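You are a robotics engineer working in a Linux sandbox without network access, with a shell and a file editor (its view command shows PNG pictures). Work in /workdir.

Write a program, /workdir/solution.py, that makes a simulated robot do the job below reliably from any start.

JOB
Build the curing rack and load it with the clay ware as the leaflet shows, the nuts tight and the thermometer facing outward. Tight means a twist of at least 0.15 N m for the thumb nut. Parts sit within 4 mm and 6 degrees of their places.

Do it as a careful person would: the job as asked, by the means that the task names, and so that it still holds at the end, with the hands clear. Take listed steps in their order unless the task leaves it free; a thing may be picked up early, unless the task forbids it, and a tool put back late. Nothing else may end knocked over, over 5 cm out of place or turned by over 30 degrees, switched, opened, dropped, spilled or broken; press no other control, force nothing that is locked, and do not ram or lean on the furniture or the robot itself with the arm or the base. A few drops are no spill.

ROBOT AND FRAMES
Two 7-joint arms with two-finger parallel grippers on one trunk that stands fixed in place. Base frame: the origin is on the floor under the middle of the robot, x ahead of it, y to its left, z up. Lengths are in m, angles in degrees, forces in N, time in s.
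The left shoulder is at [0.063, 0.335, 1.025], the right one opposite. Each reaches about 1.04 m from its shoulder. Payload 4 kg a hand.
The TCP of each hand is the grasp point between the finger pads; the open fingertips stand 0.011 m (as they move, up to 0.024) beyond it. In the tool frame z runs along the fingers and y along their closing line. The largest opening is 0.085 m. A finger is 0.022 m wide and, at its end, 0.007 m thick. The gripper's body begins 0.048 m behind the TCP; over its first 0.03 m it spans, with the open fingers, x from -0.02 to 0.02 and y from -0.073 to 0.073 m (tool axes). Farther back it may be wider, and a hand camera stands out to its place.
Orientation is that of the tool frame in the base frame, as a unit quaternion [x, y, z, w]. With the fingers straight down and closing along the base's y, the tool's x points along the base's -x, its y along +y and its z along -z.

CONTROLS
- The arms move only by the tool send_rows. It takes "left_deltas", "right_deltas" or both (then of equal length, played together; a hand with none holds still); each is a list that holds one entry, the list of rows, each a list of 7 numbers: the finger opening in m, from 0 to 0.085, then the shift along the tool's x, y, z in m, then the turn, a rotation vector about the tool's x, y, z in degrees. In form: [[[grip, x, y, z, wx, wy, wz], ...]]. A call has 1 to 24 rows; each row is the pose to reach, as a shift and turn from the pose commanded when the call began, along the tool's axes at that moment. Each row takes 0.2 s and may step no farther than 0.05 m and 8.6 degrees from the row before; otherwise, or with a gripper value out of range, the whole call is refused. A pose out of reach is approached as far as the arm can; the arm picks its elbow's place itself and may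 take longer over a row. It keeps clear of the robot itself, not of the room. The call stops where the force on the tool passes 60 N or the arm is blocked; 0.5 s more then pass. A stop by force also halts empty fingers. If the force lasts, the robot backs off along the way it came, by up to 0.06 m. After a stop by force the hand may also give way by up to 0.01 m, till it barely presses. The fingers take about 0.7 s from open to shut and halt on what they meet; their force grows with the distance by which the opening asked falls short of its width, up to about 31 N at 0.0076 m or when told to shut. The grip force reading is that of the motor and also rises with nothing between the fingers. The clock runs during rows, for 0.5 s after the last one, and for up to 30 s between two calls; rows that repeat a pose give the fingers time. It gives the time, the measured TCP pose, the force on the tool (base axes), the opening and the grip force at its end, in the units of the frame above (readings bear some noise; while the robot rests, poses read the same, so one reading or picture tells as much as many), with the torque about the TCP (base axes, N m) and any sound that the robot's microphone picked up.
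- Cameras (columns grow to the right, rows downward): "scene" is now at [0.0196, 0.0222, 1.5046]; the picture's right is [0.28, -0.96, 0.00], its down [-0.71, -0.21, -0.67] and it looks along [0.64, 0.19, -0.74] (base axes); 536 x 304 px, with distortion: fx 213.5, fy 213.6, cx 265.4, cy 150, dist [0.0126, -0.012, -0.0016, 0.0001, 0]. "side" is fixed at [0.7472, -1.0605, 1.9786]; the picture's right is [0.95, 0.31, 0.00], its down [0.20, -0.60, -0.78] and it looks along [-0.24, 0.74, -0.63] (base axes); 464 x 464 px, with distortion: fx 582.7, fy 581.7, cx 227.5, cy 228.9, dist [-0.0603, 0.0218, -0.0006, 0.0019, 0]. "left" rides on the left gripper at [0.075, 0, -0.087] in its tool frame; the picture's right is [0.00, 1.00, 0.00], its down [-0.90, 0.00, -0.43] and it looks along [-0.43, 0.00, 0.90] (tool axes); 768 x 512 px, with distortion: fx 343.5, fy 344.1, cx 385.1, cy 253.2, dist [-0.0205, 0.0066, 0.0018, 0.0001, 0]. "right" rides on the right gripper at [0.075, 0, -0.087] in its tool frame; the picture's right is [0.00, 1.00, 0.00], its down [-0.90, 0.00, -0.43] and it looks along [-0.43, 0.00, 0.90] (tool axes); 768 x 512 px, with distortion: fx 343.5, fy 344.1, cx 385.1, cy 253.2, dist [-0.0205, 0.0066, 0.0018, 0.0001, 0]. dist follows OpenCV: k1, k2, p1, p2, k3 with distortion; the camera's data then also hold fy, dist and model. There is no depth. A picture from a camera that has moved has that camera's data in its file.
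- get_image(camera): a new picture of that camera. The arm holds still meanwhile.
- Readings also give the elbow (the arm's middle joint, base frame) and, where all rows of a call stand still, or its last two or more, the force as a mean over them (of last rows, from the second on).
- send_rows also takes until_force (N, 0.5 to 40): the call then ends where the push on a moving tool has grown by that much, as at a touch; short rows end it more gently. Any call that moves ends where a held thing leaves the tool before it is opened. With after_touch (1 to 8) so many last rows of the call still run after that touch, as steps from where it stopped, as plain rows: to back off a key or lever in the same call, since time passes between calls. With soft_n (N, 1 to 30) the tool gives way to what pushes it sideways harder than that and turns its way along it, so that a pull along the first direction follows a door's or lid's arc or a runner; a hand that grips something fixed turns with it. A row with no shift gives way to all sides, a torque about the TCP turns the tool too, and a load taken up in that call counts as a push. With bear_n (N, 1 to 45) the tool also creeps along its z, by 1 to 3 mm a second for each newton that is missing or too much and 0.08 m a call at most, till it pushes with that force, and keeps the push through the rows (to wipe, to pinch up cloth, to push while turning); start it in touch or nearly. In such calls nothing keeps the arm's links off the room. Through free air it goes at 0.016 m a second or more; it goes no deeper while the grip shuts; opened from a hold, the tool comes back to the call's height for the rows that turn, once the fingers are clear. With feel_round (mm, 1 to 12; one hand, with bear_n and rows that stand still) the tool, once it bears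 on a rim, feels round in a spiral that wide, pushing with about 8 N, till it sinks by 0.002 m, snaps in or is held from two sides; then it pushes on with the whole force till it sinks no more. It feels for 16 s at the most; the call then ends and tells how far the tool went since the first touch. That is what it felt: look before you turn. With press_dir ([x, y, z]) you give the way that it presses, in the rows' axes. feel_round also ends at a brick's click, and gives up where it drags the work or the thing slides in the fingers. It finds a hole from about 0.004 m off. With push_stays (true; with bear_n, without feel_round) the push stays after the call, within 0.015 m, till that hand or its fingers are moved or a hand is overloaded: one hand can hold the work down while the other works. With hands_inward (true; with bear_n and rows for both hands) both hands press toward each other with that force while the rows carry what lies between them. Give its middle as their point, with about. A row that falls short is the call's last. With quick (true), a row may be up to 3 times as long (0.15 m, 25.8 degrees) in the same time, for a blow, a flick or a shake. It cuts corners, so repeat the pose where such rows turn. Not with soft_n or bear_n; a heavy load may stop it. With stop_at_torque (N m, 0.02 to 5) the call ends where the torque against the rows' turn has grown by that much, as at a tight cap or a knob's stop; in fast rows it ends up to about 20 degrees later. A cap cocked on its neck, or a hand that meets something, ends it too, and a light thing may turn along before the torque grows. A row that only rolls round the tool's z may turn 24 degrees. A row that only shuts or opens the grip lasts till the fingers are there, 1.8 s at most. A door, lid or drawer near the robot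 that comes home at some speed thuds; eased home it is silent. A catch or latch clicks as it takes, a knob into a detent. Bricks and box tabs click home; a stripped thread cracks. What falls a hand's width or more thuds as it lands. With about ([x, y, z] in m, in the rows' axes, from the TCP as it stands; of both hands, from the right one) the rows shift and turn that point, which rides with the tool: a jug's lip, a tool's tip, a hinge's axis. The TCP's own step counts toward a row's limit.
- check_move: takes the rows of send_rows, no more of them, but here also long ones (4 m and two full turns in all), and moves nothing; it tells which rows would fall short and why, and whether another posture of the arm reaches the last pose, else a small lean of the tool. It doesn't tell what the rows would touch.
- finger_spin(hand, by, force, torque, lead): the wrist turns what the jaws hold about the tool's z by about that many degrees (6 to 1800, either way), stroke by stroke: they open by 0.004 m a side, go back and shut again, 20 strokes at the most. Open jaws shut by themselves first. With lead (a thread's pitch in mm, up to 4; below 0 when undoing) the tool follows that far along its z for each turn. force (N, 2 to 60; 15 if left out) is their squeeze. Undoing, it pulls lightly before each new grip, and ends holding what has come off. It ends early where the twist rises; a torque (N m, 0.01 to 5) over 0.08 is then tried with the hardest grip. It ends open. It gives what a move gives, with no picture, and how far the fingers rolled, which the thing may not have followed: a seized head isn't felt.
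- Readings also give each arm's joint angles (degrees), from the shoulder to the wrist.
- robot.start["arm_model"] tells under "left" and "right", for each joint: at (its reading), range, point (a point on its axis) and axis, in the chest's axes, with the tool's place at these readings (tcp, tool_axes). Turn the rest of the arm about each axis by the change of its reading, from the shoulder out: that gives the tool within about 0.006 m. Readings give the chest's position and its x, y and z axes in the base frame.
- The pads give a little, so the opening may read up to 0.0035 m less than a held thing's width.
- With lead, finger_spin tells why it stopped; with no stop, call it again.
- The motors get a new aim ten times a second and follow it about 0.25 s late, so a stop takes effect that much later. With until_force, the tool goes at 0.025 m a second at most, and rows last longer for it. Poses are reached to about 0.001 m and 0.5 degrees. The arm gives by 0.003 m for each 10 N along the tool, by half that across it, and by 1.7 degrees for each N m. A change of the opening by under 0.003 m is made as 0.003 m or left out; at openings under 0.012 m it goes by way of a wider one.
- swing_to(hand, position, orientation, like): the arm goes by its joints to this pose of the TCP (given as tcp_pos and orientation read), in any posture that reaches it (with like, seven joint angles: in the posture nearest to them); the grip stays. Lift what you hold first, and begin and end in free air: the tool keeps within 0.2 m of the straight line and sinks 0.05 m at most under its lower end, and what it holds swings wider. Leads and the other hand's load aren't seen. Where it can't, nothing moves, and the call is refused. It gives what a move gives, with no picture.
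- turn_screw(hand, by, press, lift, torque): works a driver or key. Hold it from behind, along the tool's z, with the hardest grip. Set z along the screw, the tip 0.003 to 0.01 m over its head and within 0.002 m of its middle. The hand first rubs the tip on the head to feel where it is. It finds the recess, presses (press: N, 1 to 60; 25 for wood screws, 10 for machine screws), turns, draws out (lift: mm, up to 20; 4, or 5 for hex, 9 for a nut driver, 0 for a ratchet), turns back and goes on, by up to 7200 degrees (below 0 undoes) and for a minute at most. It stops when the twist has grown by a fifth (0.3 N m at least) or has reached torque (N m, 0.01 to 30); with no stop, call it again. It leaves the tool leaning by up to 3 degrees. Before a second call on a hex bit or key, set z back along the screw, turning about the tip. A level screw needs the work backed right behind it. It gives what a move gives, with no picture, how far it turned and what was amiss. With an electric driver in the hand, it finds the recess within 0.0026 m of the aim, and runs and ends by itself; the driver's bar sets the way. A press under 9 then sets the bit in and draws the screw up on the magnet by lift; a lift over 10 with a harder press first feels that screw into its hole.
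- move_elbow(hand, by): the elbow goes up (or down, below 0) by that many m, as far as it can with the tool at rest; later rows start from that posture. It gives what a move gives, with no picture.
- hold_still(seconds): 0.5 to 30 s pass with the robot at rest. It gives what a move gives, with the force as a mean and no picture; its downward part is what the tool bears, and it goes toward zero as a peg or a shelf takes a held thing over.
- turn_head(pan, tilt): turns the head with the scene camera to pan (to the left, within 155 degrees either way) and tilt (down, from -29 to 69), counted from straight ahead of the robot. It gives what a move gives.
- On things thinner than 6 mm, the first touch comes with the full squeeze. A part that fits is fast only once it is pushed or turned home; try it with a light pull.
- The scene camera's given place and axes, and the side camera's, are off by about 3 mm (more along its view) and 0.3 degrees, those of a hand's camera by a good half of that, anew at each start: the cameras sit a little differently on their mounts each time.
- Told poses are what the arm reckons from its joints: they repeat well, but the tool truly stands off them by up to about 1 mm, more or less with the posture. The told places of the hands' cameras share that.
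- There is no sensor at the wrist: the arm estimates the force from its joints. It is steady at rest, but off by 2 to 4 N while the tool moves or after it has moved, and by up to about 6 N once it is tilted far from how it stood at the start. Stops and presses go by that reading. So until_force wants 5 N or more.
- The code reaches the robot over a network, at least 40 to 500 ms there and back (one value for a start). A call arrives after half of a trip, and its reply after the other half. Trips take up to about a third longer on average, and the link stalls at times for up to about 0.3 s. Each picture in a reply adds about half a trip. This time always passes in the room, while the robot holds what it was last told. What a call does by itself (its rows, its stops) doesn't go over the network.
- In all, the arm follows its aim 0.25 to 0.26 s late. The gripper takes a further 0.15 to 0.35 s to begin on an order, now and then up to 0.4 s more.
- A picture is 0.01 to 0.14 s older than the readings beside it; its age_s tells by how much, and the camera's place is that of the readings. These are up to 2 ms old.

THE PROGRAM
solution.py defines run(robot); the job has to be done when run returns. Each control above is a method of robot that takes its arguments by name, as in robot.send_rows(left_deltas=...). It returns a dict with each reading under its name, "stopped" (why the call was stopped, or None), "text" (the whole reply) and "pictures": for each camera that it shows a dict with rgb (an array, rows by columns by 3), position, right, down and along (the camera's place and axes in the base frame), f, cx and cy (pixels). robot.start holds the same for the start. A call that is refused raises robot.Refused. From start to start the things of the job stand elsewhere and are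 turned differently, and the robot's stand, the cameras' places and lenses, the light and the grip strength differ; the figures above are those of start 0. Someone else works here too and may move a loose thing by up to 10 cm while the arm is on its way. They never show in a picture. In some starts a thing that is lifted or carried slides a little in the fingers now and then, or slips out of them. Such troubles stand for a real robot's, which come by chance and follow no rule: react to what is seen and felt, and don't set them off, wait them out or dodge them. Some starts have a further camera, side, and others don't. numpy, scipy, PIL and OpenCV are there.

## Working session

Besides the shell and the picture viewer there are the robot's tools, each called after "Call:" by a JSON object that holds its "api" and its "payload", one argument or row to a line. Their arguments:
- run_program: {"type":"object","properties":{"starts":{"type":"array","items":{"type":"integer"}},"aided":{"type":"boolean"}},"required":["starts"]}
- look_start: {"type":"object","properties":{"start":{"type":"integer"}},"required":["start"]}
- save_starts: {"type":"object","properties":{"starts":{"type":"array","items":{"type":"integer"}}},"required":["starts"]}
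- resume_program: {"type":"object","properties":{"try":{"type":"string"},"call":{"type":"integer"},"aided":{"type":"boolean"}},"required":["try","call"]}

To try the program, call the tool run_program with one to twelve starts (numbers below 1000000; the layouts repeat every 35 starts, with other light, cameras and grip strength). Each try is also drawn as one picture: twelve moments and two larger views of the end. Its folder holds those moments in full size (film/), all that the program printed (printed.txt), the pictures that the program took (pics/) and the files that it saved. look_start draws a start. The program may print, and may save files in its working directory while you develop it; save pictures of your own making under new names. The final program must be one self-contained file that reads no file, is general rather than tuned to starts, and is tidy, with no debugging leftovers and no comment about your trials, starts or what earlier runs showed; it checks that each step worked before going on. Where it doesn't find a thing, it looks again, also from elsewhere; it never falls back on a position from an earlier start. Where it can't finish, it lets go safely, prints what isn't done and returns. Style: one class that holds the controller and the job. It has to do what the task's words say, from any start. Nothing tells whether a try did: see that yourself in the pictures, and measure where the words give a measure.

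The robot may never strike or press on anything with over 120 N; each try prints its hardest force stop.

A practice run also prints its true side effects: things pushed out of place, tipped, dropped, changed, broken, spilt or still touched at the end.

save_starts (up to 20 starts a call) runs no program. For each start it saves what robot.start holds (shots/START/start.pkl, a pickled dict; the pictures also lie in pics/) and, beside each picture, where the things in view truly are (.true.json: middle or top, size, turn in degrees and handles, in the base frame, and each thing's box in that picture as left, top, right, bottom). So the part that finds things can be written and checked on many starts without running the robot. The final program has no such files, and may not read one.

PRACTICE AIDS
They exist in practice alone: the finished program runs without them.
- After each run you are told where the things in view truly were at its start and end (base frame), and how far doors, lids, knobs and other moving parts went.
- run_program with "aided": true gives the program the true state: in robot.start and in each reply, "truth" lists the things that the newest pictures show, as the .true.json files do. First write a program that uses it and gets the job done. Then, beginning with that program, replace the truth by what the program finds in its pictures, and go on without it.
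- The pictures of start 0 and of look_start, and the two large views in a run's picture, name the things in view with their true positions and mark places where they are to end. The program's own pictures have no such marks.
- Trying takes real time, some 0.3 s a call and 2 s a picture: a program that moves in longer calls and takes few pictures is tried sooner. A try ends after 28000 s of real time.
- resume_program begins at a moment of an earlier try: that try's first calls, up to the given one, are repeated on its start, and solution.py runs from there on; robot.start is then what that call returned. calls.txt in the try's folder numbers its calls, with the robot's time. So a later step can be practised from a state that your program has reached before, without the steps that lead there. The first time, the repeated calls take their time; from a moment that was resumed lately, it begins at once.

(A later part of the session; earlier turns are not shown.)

```bash
cd /workdir; sed -n 341,660p src/p4.py
```

```text
        if plan.cost == np.inf:
            self.inspect(part)
            raise RuntimeError(f"no hand can bring the {part.kind.name} to its seat")
        return part, plan, stop

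    # ------------------------------------------------------------- manipulation

    def pick(self, part, hand, grip):
        """Takes the part. Tells whether it could be taken as planned."""
        def feasible():
            grasp = grasp_on(part, grip)
            return norm(rotation_vector(inverse(planned) @ grasp)) < 30 and strain(hand, grasp) < np.inf \
                and crowding(grasp, kind_of, self.besides([part]), 0) < np.inf

        kind_of, planned = part.kind, grasp_on(part, grip)
        self.opening[hand] = kind_of.opening
        self.travel(hand, shift(z=kind_of.hover) @ planned)
        first = self.look(hand)
        if not self.examine([first], part):
            self.seek(part)
            return False
        if not feasible():
            return False
        grasp = grasp_on(part, grip)
        self.follow(hand, [shift(z=kind_of.hover - 0.015) @ grasp])
        for tolerance in (0.001, 0.001, 0.003):
            stopped = self.follow(hand, [grasp], until_force=TOUCH + 2)
            view, group = self.look(hand), self.family(part)
            if not part.base and not is_large(part):
                self.examine([first, view], part)
            result = fit([view], group, self.besides(group), [0.002, 0.002, 0.0004, 0, 0, yaw_step(part) / 8], (8, 5, 3, 2, 2))
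            if result.quality < 0.8:
                break
            self.displace(part, result.motion)
            error = inverse(view.tool) @ grasp_on(part, grip)
            if norm(error[:3, 3]) < tolerance:
                self.lift(part, hand, grasp_on(part, grip), error)
                return True
            if stopped or not feasible():
                break
            grasp = self.tool(hand) @ error
        self.rise(hand, kind_of.hover)
        if stopped:
            self.check_neighbours(part)
        return False

    def check_neighbours(self, part):
        """Makes sure that the loose parts around a part are where they are known to be."""
        view = self.look_down(part.pose[0, 3] - 0.08, part.pose[1, 3])
        for other in self.besides([part]):
            loose = not other.base and other.kind.lying and norm(other.pose[:2, 3] - part.pose[:2, 3]) < 0.2
            if loose and not self.examine([view], other) and not self.inspect(other):
                self.seek(other)

    def lift(self, part, hand, grasp, error):
        """Shuts the fingers, which stand off the grasp by the error, and draws the part up."""
        self.jaws(hand, 0.0)
        centred = shift(error[0, 3], 0, error[2, 3])
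        if not part.kind.holder:
            centred[:3, :3] = error[:3, :3]
        grip = inverse(part.pose) @ grasp @ inverse(centred)
        self.load, part.base = Record(part=part, hand=hand, grip=grip, first_grip=grip, origin=part.pose), None
        self.check_load()
        stopped = self.rise(hand, part.kind.entry + 0.012, until_force=PULL)
        self.check_load()
        if stopped:
            self.release()
            raise RuntimeError(f"the {part.kind.name} is stuck")

    def release(self):
        """Opens the fingers and draws the hand up clear of the part."""
        part, hand = self.load.part, self.load.hand
        self.load = None
        self.jaws(hand, part.kind.opening)
        self.rise(hand, part.kind.hover)

    def set_down(self, goal):
        """Leaves the held part resting in a pose."""
        hand = self.load.hand
        self.travel(hand, shift(z=0.02) @ goal @ self.load.grip)
        self.measure_load(self.look(hand))
        self.follow(hand, [shift(z=0.012) @ goal @ self.load.grip])
        self.touch(hand, 0.025)
        self.release()

    def align(self, seat, spin):
        """Brings the held part just above its seat, by sight. The first look is from aside, to tell the two apart."""
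        part, hand = self.load.part, self.load.hand

        def goal(height):
            return shift(z=part.kind.entry + height) @ place_of(seat) @ spin

        self.travel(hand, goal(0.04) @ self.load.grip @ shift(y=0.016) if part.kind.holder else goal(0.02) @ self.load.grip)
        for looks in range(5):
            view = self.look(hand)
            if is_large(part) or not looks:
                self.measure_load(view)
            if seat.kind is not DECK and not self.measure_seat(view, seat):
                self.seek(self.every(PAN)[0])
                raise RuntimeError("the rack was not where it was expected")
            foot, target = part.pose[:3, 3], goal(0.003)
            offset, angles = target[:3, 3] - foot, rotation_vector(target @ inverse(part.pose))
            miss = max(norm(offset[:2]), np.radians(norm(angles)) * (0.15 if is_large(part) else 0.02))
            if offset[2] > -0.003 and miss < part.kind.play:
                return
            gain = 0.6 if norm(offset) < 0.0015 and looks else 1.0
            aside = shift(*(foot + gain * offset * [1, 1, offset[2] > 0])) @ turn(*gain * angles) @ shift(*-foot) @ self.tool(hand)
            self.follow(hand, [aside] * (1 + (miss > 0.003)) + [shift(z=min(offset[2], 0)) @ aside])
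            self.check_load()

    def insert(self, seat, spin):
        """Lowers the held part until its seat has caught it, feeling for that in a ring of places if need be."""
        part, hand, entry = self.load.part, self.load.hand, seat.kind.entry

        def proud():
            return part.pose[2, 3] - self.level_of(seat)

        for spread, first in ((2, 0), (3.4, 30), (1.4, 30), (3.4, 0)):
            self.align(seat, spin)
            above = self.tool(hand)
            ring = [turn(z=first + 60 * i)[:3, 0] * spread * part.kind.play for i in range(6)]
            for offset in [None] + ring:
                if offset is not None:
                    self.follow(hand, [shift(*offset) @ above])
                self.touch(hand, proud() + 0.01)
                self.check_load()
                if 0.003 < proud() < entry - 0.006 and part.kind is not DECK:
                    self.touch(hand, proud() + 0.01)
                if proud() < max(entry - 0.006, 0.0022 if part.kind is NUT else 0.0036) \
                        and (part.kind is not NUT or proud() > -0.003):
                    return
                self.rise(hand, above[2, 3] - self.tool(hand)[2, 3])
        raise RuntimeError(f"the {part.kind.name} doesn't go into its seat")

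    def screw_down(self, seat):
        """Turns the nut, which is in the fingers and on its stud, until it is tight."""
        nut, hand, twists = seat.part, seat.hand, [0.0]

        def sunk():
            return seat.top - nut.pose[2, 3]

        for count in range(int(4500 / seat.stroke)):
            axis, starting = nut.pose[:3, 3], sunk() < 0.0012
            self.jaws(hand, 0.0)
            if abs(self.state[hand + "_width"] - NUT.width) > 0.004 or (starting and count * seat.stroke > 1800):
                self.jaws(hand, NUT.opening)
                self.rise(hand, NUT.hover)
                seat.part = nut.base = None
                raise RuntimeError("the nut has not caught its thread")
            if starting:
                made = self.roll(hand, seat.stroke, axis, bear_n=5, press_dir=(-self.tool(hand)[2, :3]).tolist())
            else:
                sink = LEAD * seat.stroke * (twists[-1] < FIRM)
                made = self.roll(hand, seat.stroke, axis, sink)
                nut.pose = shift(z=-sink) @ nut.pose
            wound = self.twist(hand, axis)
            self.jaws(hand, NUT.opening)
            twists.append(wound - self.twist(hand, axis))
            self.roll(hand, -made, axis)
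            firm = len(list(itertools.takewhile(lambda twist: twist > FIRM, twists[::-1])))
            if starting or firm or count % 3 == 0:
                self.centre_on(seat)
            if sunk() > 0.003 and firm >= (2 if max(twists[-2:]) > TIGHT else 6):
                seat.done = True
                break
        self.rise(hand, NUT.hover)

    def centre_on(self, seat):
        """Measures a nut on its stud and brings the open fingers to their place around it."""
        nut, view = seat.part, self.look(seat.hand)
        result = best_of(fit([view], [nut], [], [0.002, 0.002, 0.002, 0, 0, 0], (8, 5, 3, 2, 2),
                             start=shift(z=self.level_of(seat) - depth - nut.pose[2, 3])) for depth in np.linspace(0, THREAD, 4))
        if result.quality > SURE:
            nut.pose = result.motion @ nut.pose
            seat.top = max(seat.top, nut.pose[2, 3])
            offset = (grasp_on(nut, seat.grip) - view.tool)[:3, 3]
            if 0.0006 < norm(offset) < 0.008:
                self.follow(seat.hand, [shift(*0.8 * offset) @ self.tool(seat.hand)], until_force=TOUCH + 2)

    def return_to_nut(self, seat):
        """Brings the open fingers around a nut that is on its stud but not yet tight."""
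        self.opening[seat.hand] = NUT.opening
        self.travel(seat.hand, shift(z=NUT.hover) @ grasp_on(seat.part, seat.grip))
        self.measure_seat(self.look(seat.hand), seat)
        self.follow(seat.hand, [grasp_on(seat.part, seat.grip)], until_force=TOUCH + 2)
        self.centre_on(seat)

    def fill(self, seat):
        """One attempt to bring a part to its seat and to finish it there."""
        if seat.part:
            self.return_to_nut(seat)
            self.screw_down(seat)
            return
        if seat.kind is THERMOMETER:
            self.read_dial(self.every(THERMOMETER)[0])
        part, plan, stop = self.next_move(seat)
        hand = plan.hand
        if seat.kind is DECK and norm(part.pose[:2, 3] - place_of(seat)[:2, 3]) > 0.05:
            self.opening[hand] = 0.085
            self.travel(hand, within_reach(hand, shift(z=0.1) @ place_of(seat) @ plan.grip))
            if not self.measure_seat(self.look(hand), seat):
                self.seek(seat.host)
                return
        if not self.pick(part, hand, plan.grip):
            return
        if stop is not None:
            self.set_down(stop @ plan.spin)
            return
        self.insert(seat, plan.spin)
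        if seat.kind is NUT:
            self.load, part.base, part.pose = None, seat.host, place_of(seat) @ shift(*carry(inverse(place_of(seat)), part.pose[:3, 3])[0])
            seat.part, seat.hand, seat.grip, seat.top = part, hand, plan.spin @ plan.grip, 0.0
            seat.stroke = plan_strokes(hand, place_of(seat) @ shift(z=-THREAD), grasp_on(thing(NUT, np.eye(4)), plan.grip),
                                       self.besides([part]))[2]
            self.screw_down(seat)
        else:
            self.release()
            self.confirm(seat, part, self.look(hand))

    def confirm(self, seat, part, view):
        """Notes the part as seated if it is seen so."""
        if seat.kind is not DECK:
            self.measure_seat(view, seat)
        if not (self.examine([view], part) if yaw_step(part) else self.inspect(part, [view])):
            self.seek(part)
        error = inverse(place_of(seat)) @ part.pose
        askew = min(norm(rotation_vector(error @ spin)) for spin in part.kind.spins)
        if norm(error[:2, 3]) < 0.0035 and error[2, 3] < 0.003 and angle_between(error[:3, 2], UP) < 1 and askew < 60:
            seat.part, seat.done, part.base, part.pose = part, True, seat.host, place_of(seat)

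    def review(self, kinds):
        """Looks whether the seated parts of these kinds are still in their seats."""
        pan = self.every(PAN)[0]
        view = self.look_down(pan.pose[0, 3] - 0.06, pan.pose[1, 3])
        for seat in self.seats:
            if seat.done and any(seat.kind is one for one in kinds) and self.measure_seat(view, seat):
                part = seat.part
                result = locate(view, [part], self.besides([part]), 0.004)
                if result.share > 0.5 and (result.quality < LIKELY or norm(carry(result.motion - np.eye(4), middle_of(part)))[0] > 0.004):
                    seat.part, seat.done, part.base = None, False, None
                    self.confirm(seat, part, self.look_at(part) or view)

    def empty_hand(self):
        """Puts a held part safely down. Returns the part if it isn't known where it has ended up."""
        part, hand, origin = self.load.part, self.load.hand, self.load.origin
        if self.holds():
            spots = [origin] * (not part.kind.holder) + self.free_spots(part)[:1]
            plans = [(*plan_release(hand, part.kind, self.load.grip, spot, self.besides([part])), spot) for spot in spots]
            cost, spin, spot = min(plans + [(np.inf, np.eye(4), origin)], key=lambda plan: plan[0])
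            with suppress(RuntimeError):
                self.set_down(spot @ spin)
                return None
        if self.load and self.state[hand + "_width"] > 0.004:
            self.follow(hand, glide(hand, self.tool(hand), shift(z=COUNTER - self.tool(hand)[2, 3]) @ self.tool(hand), 0.005),
                        until_force=TOUCH)
        if self.load:
            self.release()
        return part

    # ---------------------------------------------------------------------- job

    def lay_out_seats(self):
        """Lists the seats in the leaflet's order; within a step, the farthest from the arm comes first."""
        pan, deck = self.every(PAN)[0], self.every(DECK)[0]
        facing = turn(z=0 if pan.pose[:3, 1] @ wrist_of("right", pan.pose @ DOWN) > 0 else 180)
        on_posts = shift(z=FLOOR + SHOULDER) @ facing
        steps = [(POT, pan, "right", [shift(x, 0, FLOOR) for x in RINGS]),
                 (POST, pan, "left", [shift(x, y, FLOOR) for x, y in CORNERS]),
                 (DECK, pan, "left", [on_posts]),
                 (NUT, deck, "right", [shift(x, y, PLATE + THREAD) for x, y in CORNERS]),
                 (BEAKER, deck, "right", [shift(x, 0, PLATE) for x in RINGS]),
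                 (THERMOMETER, deck, "right", [BRASS_SOCKET])]
        for kind_of, host, hand, offsets in steps:
            frame = pan.pose if host is pan else pan.pose @ on_posts
            offsets.sort(key=lambda offset: -norm(wrist_of(hand, frame @ offset @ DOWN)))
            self.seats += [Record(kind=kind_of, host=host, offset=offset, part=None, done=False) for offset in offsets]

    def complete(self, seats):
        """Fills the seats one after the other."""
        for seat in seats:
            for _ in range(10):
                if seat.done:
                    break
                try:
                    self.fill(seat)
                except RuntimeError as trouble:
                    print(f"trying again: {trouble}")
                    lost = self.load and self.empty_hand()
                    if lost:
                        self.seek(lost)
            if not seat.done:
                raise RuntimeError(f"a {seat.kind.name} can't be fitted")

    def build(self):
        lower = [seat for seat in self.seats if seat.kind is POT or seat.kind is POST]
        for seats, loose in ((lower, [POT]), (self.seats, [BEAKER, THERMOMETER])):
            if not all(seat.done for seat in seats):
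                self.complete(seats)
                self.review(loose)
                self.complete(seats)

    def run(self):
        try:
            self.survey()
            self.lay_out_seats()
            self.build()
        except RuntimeError as trouble:
            left = [seat.kind.name for seat in self.seats if not seat.done]
            print(f"not done: {trouble}; still to be fitted: {', '.join(left) if self.seats else 'everything'}")
        finally:
            with suppress(RuntimeError):
                if self.load:
                    self.empty_hand()
            for hand in SIDES:
                with suppress(RuntimeError):
                    self.move(hand, parking(hand))


def run(robot):
    Job(robot).run()
```

```bash
cd /workdir/dev; cat hooks.py; echo ------; cat dry.py; echo -----; cat mkres.py; echo ----; cat x3.py; ls
```

```text
# ---- development hooks
import pickle, time, traceback
np.set_printoptions(precision=4, suppress=True, linewidth=200)
LOG = open("log.txt", "w", buffering=1)
NAMES = {'pan': 'blue oven pan', 'pot': 'little clay pot', 'beaker': 'clay beaker', 'post': 'square post', 'deck': 'upper deck', 'nut': 'thumb nut', 'thermometer': 'oven thermometer'}
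DEV = Record(truth=[], pics=0, calls=0, depth=0, t0=time.process_time(), job=None, stop=None)
def say(*a):
    print(f"{DEV.job.state['clock']:7.1f} c{DEV.calls:<4d}" + ' ' * DEV.depth, *a, file=LOG)
def brief(p):
    m = middle_of(p)
    return f"{p.kind.name}({m[0]:.4f},{m[1]:.4f},{m[2]:.4f} y{heading(p.pose):.1f} t{angle_between(p.pose[:3, 2], UP):.1f})"
def versus(p):
    L = [t for t in DEV.truth if t['name'] == NAMES.get(p.kind.name)]
    if not L:
        return brief(p)
    t = min(L, key=lambda t: norm(middle_of(p) - t['centre']))
    e = (middle_of(p) - t['centre']) * 1000
    per = 360 / p.kind.symmetry
    return brief(p) + f" err[{e[0]:.1f},{e[1]:.1f},{e[2]:.1f}" + (f" y{(heading(p.pose) - t['yaw'] + per / 2) % per - per / 2:.1f}" if per > 20 else '') + f" T{t['tilt']}]"
def wrap(name, show=None):
    inner = getattr(Job, name)
    def outer(self, *a, **k):
        DEV.job = self
        if show is None:
            say(name, *[brief(x) if hasattr(x, 'pose') else x for x in a if hasattr(x, 'pose') or isinstance(x, str)])
        DEV.depth += 1
        try:
            r = inner(self, *a, **k)
        except Exception as e:
            DEV.depth -= 1
            if not getattr(e, 'told', 0):
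                say('!!', name, repr(e)); e.told = 1
            raise
        DEV.depth -= 1
        if show:
            text = show(self, r, *a, **k)
            if text: say(name, text)
        return r
    setattr(Job, name, outer)
def show_order(self, r, control, **k):
    DEV.calls += 1
    hand = k.get('hand') or ('left' if 'left_deltas' in k else 'right')
    opts = ' '.join(f"{a[:8]}={b}" for a, b in k.items() if not a.endswith('deltas') and a not in ('position', 'orientation', 'like', 'press_dir'))
    heard = self.state.pop('heard', None)
    if (opts and control != 'swing_to') or r or heard:
        s = self.state
        r = r and r.split(':', 1)[-1].split(';')[0][:50]
        return f"{opts} ->{r} {heard or ''} z{s[hand + '_tcp_pos'][2]} F{s[hand + '_ft_force']} w{s[hand + '_width']}"
def picture(self, camera):
    r = self.robot.get_image(camera=camera)
    DEV.calls += 1; DEV.pics += 1
    old, DEV.truth = DEV.truth, r.get('truth', [])
    p = r['pictures'][camera]
    cv2.imwrite(f"v{DEV.pics:03d}.jpg", p['rgb'][..., 2::-1], [cv2.IMWRITE_JPEG_QUALITY, 98, cv2.IMWRITE_JPEG_SAMPLING_FACTOR, cv2.IMWRITE_JPEG_SAMPLING_FACTOR_444])
    index = {id(t): i for i, t in enumerate(self.things)}
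    pickle.dump(dict(pic={k: v for k, v in p.items() if k != 'rgb'}, truth=DEV.truth, camera=camera, call=DEV.calls, mount=self.mount.get(camera),
                     state={k: v for k, v in self.state.items() if k not in ('pictures', 'text', 'truth')}, **snapshot(self)), open(f"v{DEV.pics:03d}.pkl", 'wb'))
    return p
def snapshot(self):
    index = {id(t): i for i, t in enumerate(self.things)}
    return dict(things=[([n for n, k in globals().items() if k is t.kind][0], t.pose, index.get(id(t.base))) for t in self.things],
                seats=[(s.kind.name.upper(), index[id(s.host)], s.offset, index.get(id(s.part)), {k: v for k, v in vars(s).items() if k in ('done', 'hand', 'grip', 'stroke', 'top')}) for s in self.seats],
                mounts=self.mount, opening=self.opening,
                load=self.load and (index[id(self.load.part)], self.load.hand, self.load.grip, self.load.first_grip, self.load.origin))
Job.picture = picture
_fit = fit
def fit(*a, **k):
    r = _fit(*a, **k); DEV.fits.append(r)
    return r
DEV.fits = []
def _keep(name):
    inner = globals()[name]
    def outer(*a, **k):
        DEV.fits = []
        r = inner(*a, **k); setattr(DEV, name, r); setattr(DEV, name + '_fits', DEV.fits)
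        return r
    globals()[name] = outer
for name in ('at_rest', 'locate', 'in_hand', 'dial_side'):
    _keep(name)
for name in ('pick', 'set_down', 'seek', 'empty_hand', 'inspect', 'check_neighbours', 'review', 'return_to_nut'):
    wrap(name)
wrap('order', show_order)
wrap('survey', lambda self, r: ' '.join(brief(p) for p in self.things if p.kind.name in ('pan', 'deck', 'leaflet', 'thermometer')))
wrap('examine', lambda self, r, views, part: f"v{DEV.pics}x{len(views)} {'' if r else 'NOT '}{versus(part)} q{DEV.at_rest.quality:.2f} s{DEV.at_rest.share:.2f}" + (f" dial{getattr(DEV, 'dial_side', '')}" if part.kind is THERMOMETER else ''))
wrap('measure_seat', lambda self, r, view, seat: f"v{DEV.pics} {'' if r else 'NOT '}{versus(seat.host)} q{DEV.locate.quality:.2f}")
wrap('measure_load', lambda self, r, view: f"v{DEV.pics} {'SLID ' if DEV.in_hand is not DEV.in_hand_fits[0].motion else ''}{versus(self.load.part)} q{DEV.in_hand_fits[0].quality:.2f}/{max(f.quality for f in DEV.in_hand_fits):.2f} in{((inverse(self.load.grip) @ np.r_[self.load.part.kind.middle, 1])[:3] * 1000).round(1)}")
DEV.twists = []
def show_twist(self, r, hand, axis):
    DEV.twists.append(r)
    if len(DEV.twists) % 2 == 0:
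        return f"{DEV.twists[-2] - r:.3f} made {DEV.made:.0f}"
def show_roll(self, r, hand, angle, *a, **k):
    DEV.made = r
wrap('twist', show_twist)
wrap('roll', show_roll)
wrap('drive', lambda self, r, hand, goal: not r and f"MISS {hand} {(inverse(self.tool(hand)) @ goal)[:3, 3].round(3)} j{self.state[hand + '_joint angles']}")
wrap('look_at', lambda self, r, part, *a: r is None and f"NONE {brief(part)}")
wrap('centre_on', lambda self, r, seat: f"v{DEV.pics} {versus(seat.part)} sunk{(seat.top - seat.part.pose[2, 3]) * 1000:.1f} q{max(f.quality for f in DEV.fits[-4:]):.2f}")
wrap('lift', lambda self, r, part, hand, grasp, error: f"v{DEV.pics} e{(error[:3, 3] * 1000).round(1)} w{self.state[hand + '_width']} F{self.state[hand + '_gripper_force']} tilt{angle_between(grasp[:3, 2], -UP):.0f} {hand}")
def show_fill(self, r, seat):
    pickle.dump(snapshot(self), open(f"s{DEV.calls:04d}.pkl", 'wb'))
    return f"{'SEATED' if seat.done else 'OPEN'} {seat.kind.name} cpu {time.process_time() - DEV.t0:.0f}"
wrap('fill', show_fill)
_run = run
def run(robot):
    try:
        _run(robot)
    except Exception:
        print(traceback.format_exc()[-1500:]); print(traceback.format_exc(), file=LOG)
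    print('end', DEV.job.state['clock'], 'pics', DEV.pics, 'cpu', round(time.process_time() - DEV.t0))
------
from rp import *
import json
class Refused(Exception): pass
class Fake:
    Refused=Refused
    def __init__(s,st):
        s.start=pickle.load(open(f'/workdir/shots/{st}/start.pkl','rb')); s.T={}; s.w={h:.085 for h in SIDES}; s.t=0; s.turned=0; s.minroom=1; s.maxspan=0; s.maxroll=0
        for h in SIDES: s.T[h]=parking(h)
    def reply(s,stopped=None):
        r={'stopped':stopped,'clock':s.t}
        for h in SIDES: r.update({h+'_tcp_pos':s.T[h][:3,3].tolist(),h+'_orientation':Rotation.from_matrix(s.T[h][:3,:3]).as_quat().tolist(),h+'_width':s.w[h],h+'_joint angles':joint_angles(h,s.T[h]).tolist(),h+'_ft_force':[0,0,0],h+'_ft_torque':[0,0,.2*(s.turned>3 and s.w[h]==NUT.width)]})
        return r
    def send_rows(s,**k):
        h='left' if 'left_deltas' in k else 'right'; rows=np.array(k[h+'_deltas'][0]); assert len(rows)<=24
        d=np.diff(np.vstack([np.zeros(7),rows]),axis=0); pure=abs(rows[:,4:6]).max()<1e-9
        assert norm(d[:,1:4]).max()<=.05 and norm(d[:,4:]).max()<=(24 if pure else 8.6),d
        T0=s.T[h]; J=s.job
        for r in rows:
            s.T[h]=T0@shift(*r[1:4])@turn(*r[4:]); s.maxspan=max(s.maxspan,norm(wrist_of(h,s.T[h]))); s.maxroll=max(s.maxroll,abs(joint_angles(h,s.T[h])[6]))
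        s.t+=.2*len(rows)+.7; s.w[h]=rows[-1,0] or s.width
        if k.get('until_force',99)<10 and J.load: s.T[h]=shift(z=.01)@s.T[h]; return s.reply('touch')
        if rows[-1,0]==0 and not rows[:,1:].any(): s.turned+=1
        return s.reply()
    def swing_to(s,hand,position,orientation,like):
        T=shift(*position); T[:3,:3]=Rotation.from_quat(orientation).as_matrix(); s.T[hand]=T; s.t+=3
        assert min(position[2],s.T[hand][2,3])>1.19,position
        return s.reply()
def layout(st,R):
    TT={}
    for f in glob.glob(f'/workdir/shots/{st}/pics/*.true.json'):
        d=json.load(open(f)); d=d if isinstance(d,list) else d['things']
        for p in truths(d): TT[tuple(p.t['centre'])]=p
    L=[]
    for p in TT.values():
        q=thing(p.kind,p.pose); L.append(q)
        if q.kind is not PAN and q.pose[2,3]>.921: q.pose[2,3]=BOARD
        if q.kind.holder: q.base=thing(q.kind.holder,q.pose.copy()); L.append(q.base)
    N=sorted([p for p in L if p.kind is NUT],key=lambda p:p.pose[0,3])
    if len(N)==3: L.append(thing(NUT,shift(*(N[2].pose[:3,3]-N[1].pose[:3,3]))@N[2].pose))
    p=find_leaflet(make_view(R.start['pictures']['scene']),[])[0].pose
    return L+[thing(LEAFLET,shift(.7125 if p[0,3]>.7 else .6625,round((p[1,3]-.025)/.05)*.05+.025,COUNTER))]
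_route=route; WORST=[1,'']
def route(hand,start,goal,body,obs):
    p=_route(hand,start,goal,body,obs)
    for T in p[1:-1]:
        c=clearance(moved(body,T),obs)
        if c<WORST[0]: WORST[:]=c,body[-1].kind.name
    return p
import sys; vis=sys.modules['rp']; vis.route=route
_f=fit; _l=locate
for st in map(int,sys.argv[1:]):
    vis.fit=_f; vis.locate=_l
    R=Fake(st); J=Job(R); R.job=J; J.state.update(R.reply()); out=[]; WORST[:]=1,''
    LL=layout(st,R); J.survey=lambda:J.things.extend(LL); J.look=lambda h:Record(tool=J.tool(h),eye=(J.tool(h)@CAMERA)[:3,3])
    J.examine=J.measure_seat=J.measure_load=lambda *a:True
    vis.fit=lambda *a,**k:Record(quality=2,motion=np.eye(4),share=1)
    def centre_on(seat):
        seat.top=place_of(seat)[2,3]
        if R.turned>2: seat.part.pose=place_of(seat)@shift(z=-THREAD)
    vis.locate=lambda *a,**k:Record(quality=2,motion=np.eye(4),share=1)
    def look_at(part,*a,inner=J.look_at):
        r=inner(part,*a)
        if r is None: out.append('NOVIEW')
        return r
    J.look_at=look_at
    J.centre_on=centre_on
    def pick(part,hand,grip,inner=J.pick):
        R.width=part.kind.width; R.turned=0; out.append(f"{part.kind.name[:3] if part.kind is not POST else 'pst'}{hand[0].upper()}{angle_between((part.pose@grip)[:3,2],-UP):.0f}"); return inner(part,hand,grip)
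    J.pick=pick
    def roll(hand,angle,*a,inner=J.roll,**k):
        if 'bear_n' in k and '/' not in out[-1]: out[-1]+=f'/{angle}'
        return inner(hand,angle,*a,**k)
    J.roll=roll
    t0=time.time(); J.run(); print(st,' '.join(out),f'| t{R.t:.0f} cpu{time.time()-t0:.0f} span{R.maxspan:.3f} j7 {R.maxroll:.0f} room {WORST[0]*1000:.0f} {WORST[1]}',flush=True)
-----
"""mkres.py run snapshotfile [experiment.py] : builds solution.py that resumes from a snapshot"""
import sys,pickle,base64,subprocess,zlib
run,name=sys.argv[1:3]
d=pickle.load(open(f'/workdir/runs/{run}/{name}.pkl','rb'))
call=d.get('call') or int(name[1:])
d={k:d[k] for k in('things','seats','mounts','opening','load')}
blob=base64.b64encode(zlib.compress(pickle.dumps(d))).decode()
open('/workdir/dev/res.py','w').write(f'''
import base64, zlib
SNAP = pickle.loads(zlib.decompress(base64.b64decode("{blob}")))
def restore(self):
    DEV.job = self; DEV.calls = {call}
    self.state['clock'] = 0
    self.order("hold_still", seconds=0.5)
    self.things = [thing(globals()[n], p) for n, p, b in SNAP['things']]
    for t, (n, p, b) in zip(self.things, SNAP['things']): t.base = None if b is None else self.things[b]
    self.seats = [Record(kind=globals()[k], host=self.things[h], offset=o, part=None if p is None else self.things[p], **m) for k, h, o, p, m in SNAP['seats']]
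    self.mount, self.opening = SNAP['mounts'], SNAP['opening']
    if SNAP['load']:
        i, hand, grip, first, origin = SNAP['load']
        self.load = Record(part=self.things[i], hand=hand, grip=grip, first_grip=first, origin=origin)
Job.survey = restore
Job.lay_out_seats = lambda self: None
''')
subprocess.run(['/workdir/mk.sh','hooks','res']+sys.argv[3:])
print('resume at call',call)
----

def truth_of(self, hand, name='deck'):
    self.picture(hand)
    t = [t for t in DEV.truth if name in t['name']][0]
    return t
def build(self):
    deck, hand, s = self.every(DECK)[0], 'left', self.state
    def report(tag):
        t = truth_of(self, hand); T = self.tool(hand)
        print(tag, 'rel', (carry(inverse(T), t['centre'])[0] * 1000).round(0), 'tilt', t['tilt'], 'z', t['foot_top_z'], 'w', s[hand + '_width'], 'Fg', s[hand + '_gripper_force'], 'F', s[hand + '_ft_force'], 'T', s[hand + '_ft_torque'], 't', round(s['clock']))
    tests = {'brass': (shift(-0.038, -0.066, PLATE), 0, 0.0327, 0.05), 'ring': (shift(0, 0, PLATE), 90, 0.052, 0.066), 'ring2': (shift(0, 0, PLATE), 0, 0.052, 0.066)}
    for name, (at, spin, width, opening) in tests.items():
        self.opening[hand] = 0.085
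        self.travel(hand, shift(z=0.09) @ deck.pose @ turn(z=90) @ DOWN @ turn(z=0) if strain(hand, shift(z=0.09) @ deck.pose @ turn(z=90) @ DOWN) < strain(hand, shift(z=0.09) @ deck.pose @ turn(z=-90) @ DOWN) else shift(z=0.09) @ deck.pose @ turn(z=-90) @ DOWN)
        t = truth_of(self, hand); deck.pose = shift(*t['centre'][:2], BOARD) @ turn(z=t['yaw'])
        self.examine([self.look(hand)], deck)
        deck.pose[2, 3] = BOARD
        tools = [deck.pose @ at @ turn(z=spin + k) @ shift(z=0.0005) @ DOWN @ shift(z=-fingertip(width)) for k in (0, 180)]
        tool = min(tools, key=lambda t: strain(hand, t))
        self.opening[hand] = opening
        self.travel(hand, shift(z=0.03) @ tool)
        self.follow(hand, [tool], until_force=8)
        self.jaws(hand, 0.0)
        report(name + ' shut')
        top = shift(z=0.035) @ tool
        self.follow(hand, glide(hand, tool, top, 0.006)); report(name + ' lifted')
        self.order('hold_still', seconds=10); report(name + ' held')
        for k in range(3):
            for _ in range(2):
                self.follow(hand, [shift(z=0.03) @ top, shift(z=0.06) @ top, shift(z=0.06) @ top, shift(z=0.03) @ top, top])
                self.follow(hand, [shift(-0.03) @ top, shift(-0.03) @ top, top])
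            report(name + f' shaken{k}')
        self.follow(hand, glide(hand, self.tool(hand), tool, 0.003), until_force=10)
        self.jaws(hand, opening)
        self.rise(hand, 0.06)
Job.build = build
E.npy
a.png
all.txt
b.png
ba.py
base.py
c.png
c1.py
c2.py
c3.py
cam.py
d.png
d1.txt
dry.py
ds.py
e1.py
e2.py
e3.py
e4.py
ef.py
fcal.py
hooks.py
jt.py
jumps.py
k1.py
k1.txt
k2.py
k3.py
k4.py
k4.txt
lib.py
m1.py
m2.py
m3.py
m4.py
mkres.py
o1.txt
o2.txt
res.py
rp.py
scenes0.png
scenes1.png
scenes2.png
sheet.py
show.py
slides.py
t1.py
t2.py
t3.py
t4.py
t5.py
t6.py
t7.py
t8.py
t9.py
truth.py
u1.py
u2.py
u3.py
u4.py
u5.py
u6.py
u7.py
vis.py
w1.py
w2.py
w3.py
w4.py
x1.py
x2.py
x3.py
x_007_start14_left.npy
x_007_start14_right.npy
x_007_start2_left.npy
x_007_start2_right.npy
xl0.npy
```

```bash
cd /workdir; ls runs | tail -8; cat runs/027_start2/printed.txt | cut -c1-220; ls runs/027_start2 | head -50; cat dev/rp.py
```

```text
025_start0
025_start14
025_start2
025_start20
025_start3
025_start43
026_start2
027_start2
brass shut rel [ 37. -66.  11.] tilt 0 z [0.925, 0.957] w 0.0328 Fg 25.9 F [1.0, -2.5, -0.3] T [-0.01, -0.09, -0.12] t 391
brass lifted rel [ 37. -67.  13.] tilt 1 z [0.954, 0.994] w 0.0328 Fg 26.1 F [0.2, -1.1, -5.2] T [-0.17, 0.23, 0.06] t 393
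brass held rel [ 37. -67.  12.] tilt 1 z [0.954, 0.994] w 0.0328 Fg 25.9 F [0.1, -1.2, -5.1] T [-0.18, 0.19, 0.08] t 405
brass shaken0 rel [ 36. -67.  14.] tilt 2 z [0.952, 0.994] w 0.0328 Fg 25.2 F [-0.5, 0.1, -4.6] T [-0.5, 0.2, -0.03] t 413
brass shaken1 rel [ 37. -66.  13.] tilt 2 z [0.953, 0.995] w 0.0328 Fg 26.2 F [0.2, -2.6, -4.6] T [-0.02, 0.14, 0.1] t 421
brass shaken2 rel [ 37. -66.  13.] tilt 2 z [0.951, 0.995] w 0.0328 Fg 26.0 F [-0.4, -2.2, -4.1] T [-0.22, 0.04, -0.05] t 429
ring shut rel [ 0. -1.  8.] tilt 0 z [0.925, 0.957] w 0.0519 Fg 26.0 F [1.7, -0.7, 0.3] T [0.1, 0.0, 0.0] t 449
ring lifted rel [0. 0. 8.] tilt 1 z [0.958, 0.993] w 0.0519 Fg 25.6 F [-1.5, -0.2, -3.9] T [-0.07, -0.19, -0.05] t 452
ring held rel [0. 0. 8.] tilt 0 z [0.958, 0.993] w 0.0519 Fg 25.6 F [-1.3, -0.2, -3.9] T [-0.07, -0.17, -0.03] t 463
ring shaken0 rel [  2. -36.  43.] tilt 0 z [0.925, 0.957] w 0.0 Fg 20.3 F [0.5, -1.5, 1.3] T [0.14, 0.13, 0.05] t 471
ring shaken1 rel [  3. -36.  43.] tilt 0 z [0.925, 0.957] w 0.0 Fg 19.8 F [-0.3, -0.9, 0.8] T [0.02, -0.03, -0.04] t 479
ring shaken2 rel [  2. -36.  43.] tilt 0 z [0.925, 0.957] w 0.0 Fg 19.6 F [0.2, -0.9, 0.1] T [0.15, 0.15, -0.03] t 487
ring2 shut rel [-0.  0.  9.] tilt 0 z [0.925, 0.957] w 0.0519 Fg 25.6 F [0.6, -2.0, 0.9] T [0.53, -0.03, 0.3] t 508
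ring2 lifted rel [-0. -0.  8.] tilt 1 z [0.956, 0.993] w 0.0519 Fg 25.4 F [-0.9, -1.0, -5.9] T [0.04, -0.05, -0.03] t 510
ring2 held rel [-0. -0.  8.] tilt 1 z [0.956, 0.993] w 0.0519 Fg 25.8 F [-0.8, -1.1, -6.1] T [0.08, -0.04, -0.03] t 522
ring2 shaken0 rel [-1. -1.  9.] tilt 0 z [0.958, 0.993] w 0.0519 Fg 25.9 F [-0.3, -1.7, -4.2] T [0.19, -0.07, -0.12] t 530
ring2 shaken1 rel [-1. -1.  8.] tilt 1 z [0.957, 0.995] w 0.0519 Fg 25.7 F [0.6, -0.6, -5.2] T [-0.01, 0.17, 0.14] t 538
ring2 shaken2 rel [-0. -1.  9.] tilt 0 z [0.959, 0.993] w 0.0519 Fg 25.8 F [-0.9, -1.8, -4.1] T [0.17, -0.16, 0.23] t 546
end 558.7 pics 24 cpu 3
calls.txt
film
film.png
log.txt
pics
printed.txt
solution.py
v001.jpg
v001.pkl
v002.jpg
v002.pkl
v003.jpg
v003.pkl
v004.jpg
v004.pkl
v005.jpg
v005.pkl
v006.jpg
v006.pkl
v007.jpg
v007.pkl
v008.jpg
v008.pkl
v009.jpg
v009.pkl
v010.jpg
v010.pkl
v011.jpg
v011.pkl
v012.jpg
v012.pkl
v013.jpg
v013.pkl
v014.jpg
v014.pkl
v015.jpg
v015.pkl
v016.jpg
v016.pkl
v017.jpg
v017.pkl
v018.jpg
v018.pkl
v019.jpg
v019.pkl
v020.jpg
v020.pkl
v021.jpg
v021.pkl
v022.jpg
import sys,glob,pickle,time,os
exec(open('/workdir/src/p1.py').read()+open('/workdir/src/p2.py').read()+open('/workdir/src/p3.py').read()+open('/workdir/src/p4.py').read())
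np.set_printoptions(precision=4,suppress=True,linewidth=170)
KINDS={'blue oven pan':PAN,'little clay pot':POT,'clay beaker':BEAKER,'square post':POST,'upper deck':DECK,'thumb nut':NUT,'oven thermometer':THERMOMETER}
def truths(truth):
    L=[]
    for t in truth:
        k=KINDS.get(t['name'])
        if k is None: continue
        p=thing(k,shift(*t['centre'])@turn(z=t['yaw'])@shift(*-k.middle)); p.t=t; L.append(p)
    return L
def rp(run,n):
    """view, record"""
    base=f'/workdir/runs/{run}/v{n:03d}'
    d=Record(**pickle.load(open(base+'.pkl','rb')))
    pic=dict(d.pic,rgb=cv2.imread(base+'.jpg')[...,::-1])
    hand=d.camera
    v=make_view(pic,d.state[hand+'_width'],d.mount) if hand in SIDES else make_view(pic)
    d.parts=[thing(globals()[n],p) for n,p,b in d.things]
    for t,(n,p,b) in zip(d.parts,d.things): t.base=None if b is None else d.parts[b]
    d.true=truths(d.truth); d.picture=pic
    return v,d
def count(run): return len(glob.glob(f'/workdir/runs/{run}/v*.pkl'))
def paint(v,P=None,z=1,im=None,col=(0,255,0),g=.7):
    if im is None: im=cv2.resize((255*(v.rgb/255)**g).clip(0,255).astype(np.uint8),None,fx=z,fy=z,interpolation=cv2.INTER_CUBIC)
    if P is not None:
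        for p in (project(v,P)+.5)*z-.5: cv2.circle(im,tuple(np.round(p).astype(int).tolist()),1 if z>1 else 0,col,-1)
    return im
def crop(v,im,P,z,m=20):
    q=project(v,P); a=np.clip(q.min(0)-m,0,[767,511]).astype(int); b=np.clip(q.max(0)+m,0,[767,511]).astype(int)
    return im[a[1]*z:b[1]*z,a[0]*z:b[0]*z]
def tile(ims,W=1500):
    rows=[];cur=[];w=0
    for im in ims:
        if cur and w+im.shape[1]>W: rows.append(cur);cur=[];w=0
        cur.append(im);w+=im.shape[1]+4
    rows.append(cur)
    H=sum(max(i.shape[0] for i in r)+4 for r in rows); W=max(sum(i.shape[1]+4 for i in r) for r in rows)
    out=np.zeros((H,W,3),np.uint8);y=0
    for r in rows:
        x=0
        for i in r: out[y:y+i.shape[0],x:x+i.shape[1]]=i;x+=i.shape[1]+4
        y+=max(i.shape[0] for i in r)+4
    return out
def save(im,f='a'): cv2.imwrite(f'/workdir/dev/{f}.png',im[...,::-1])
```

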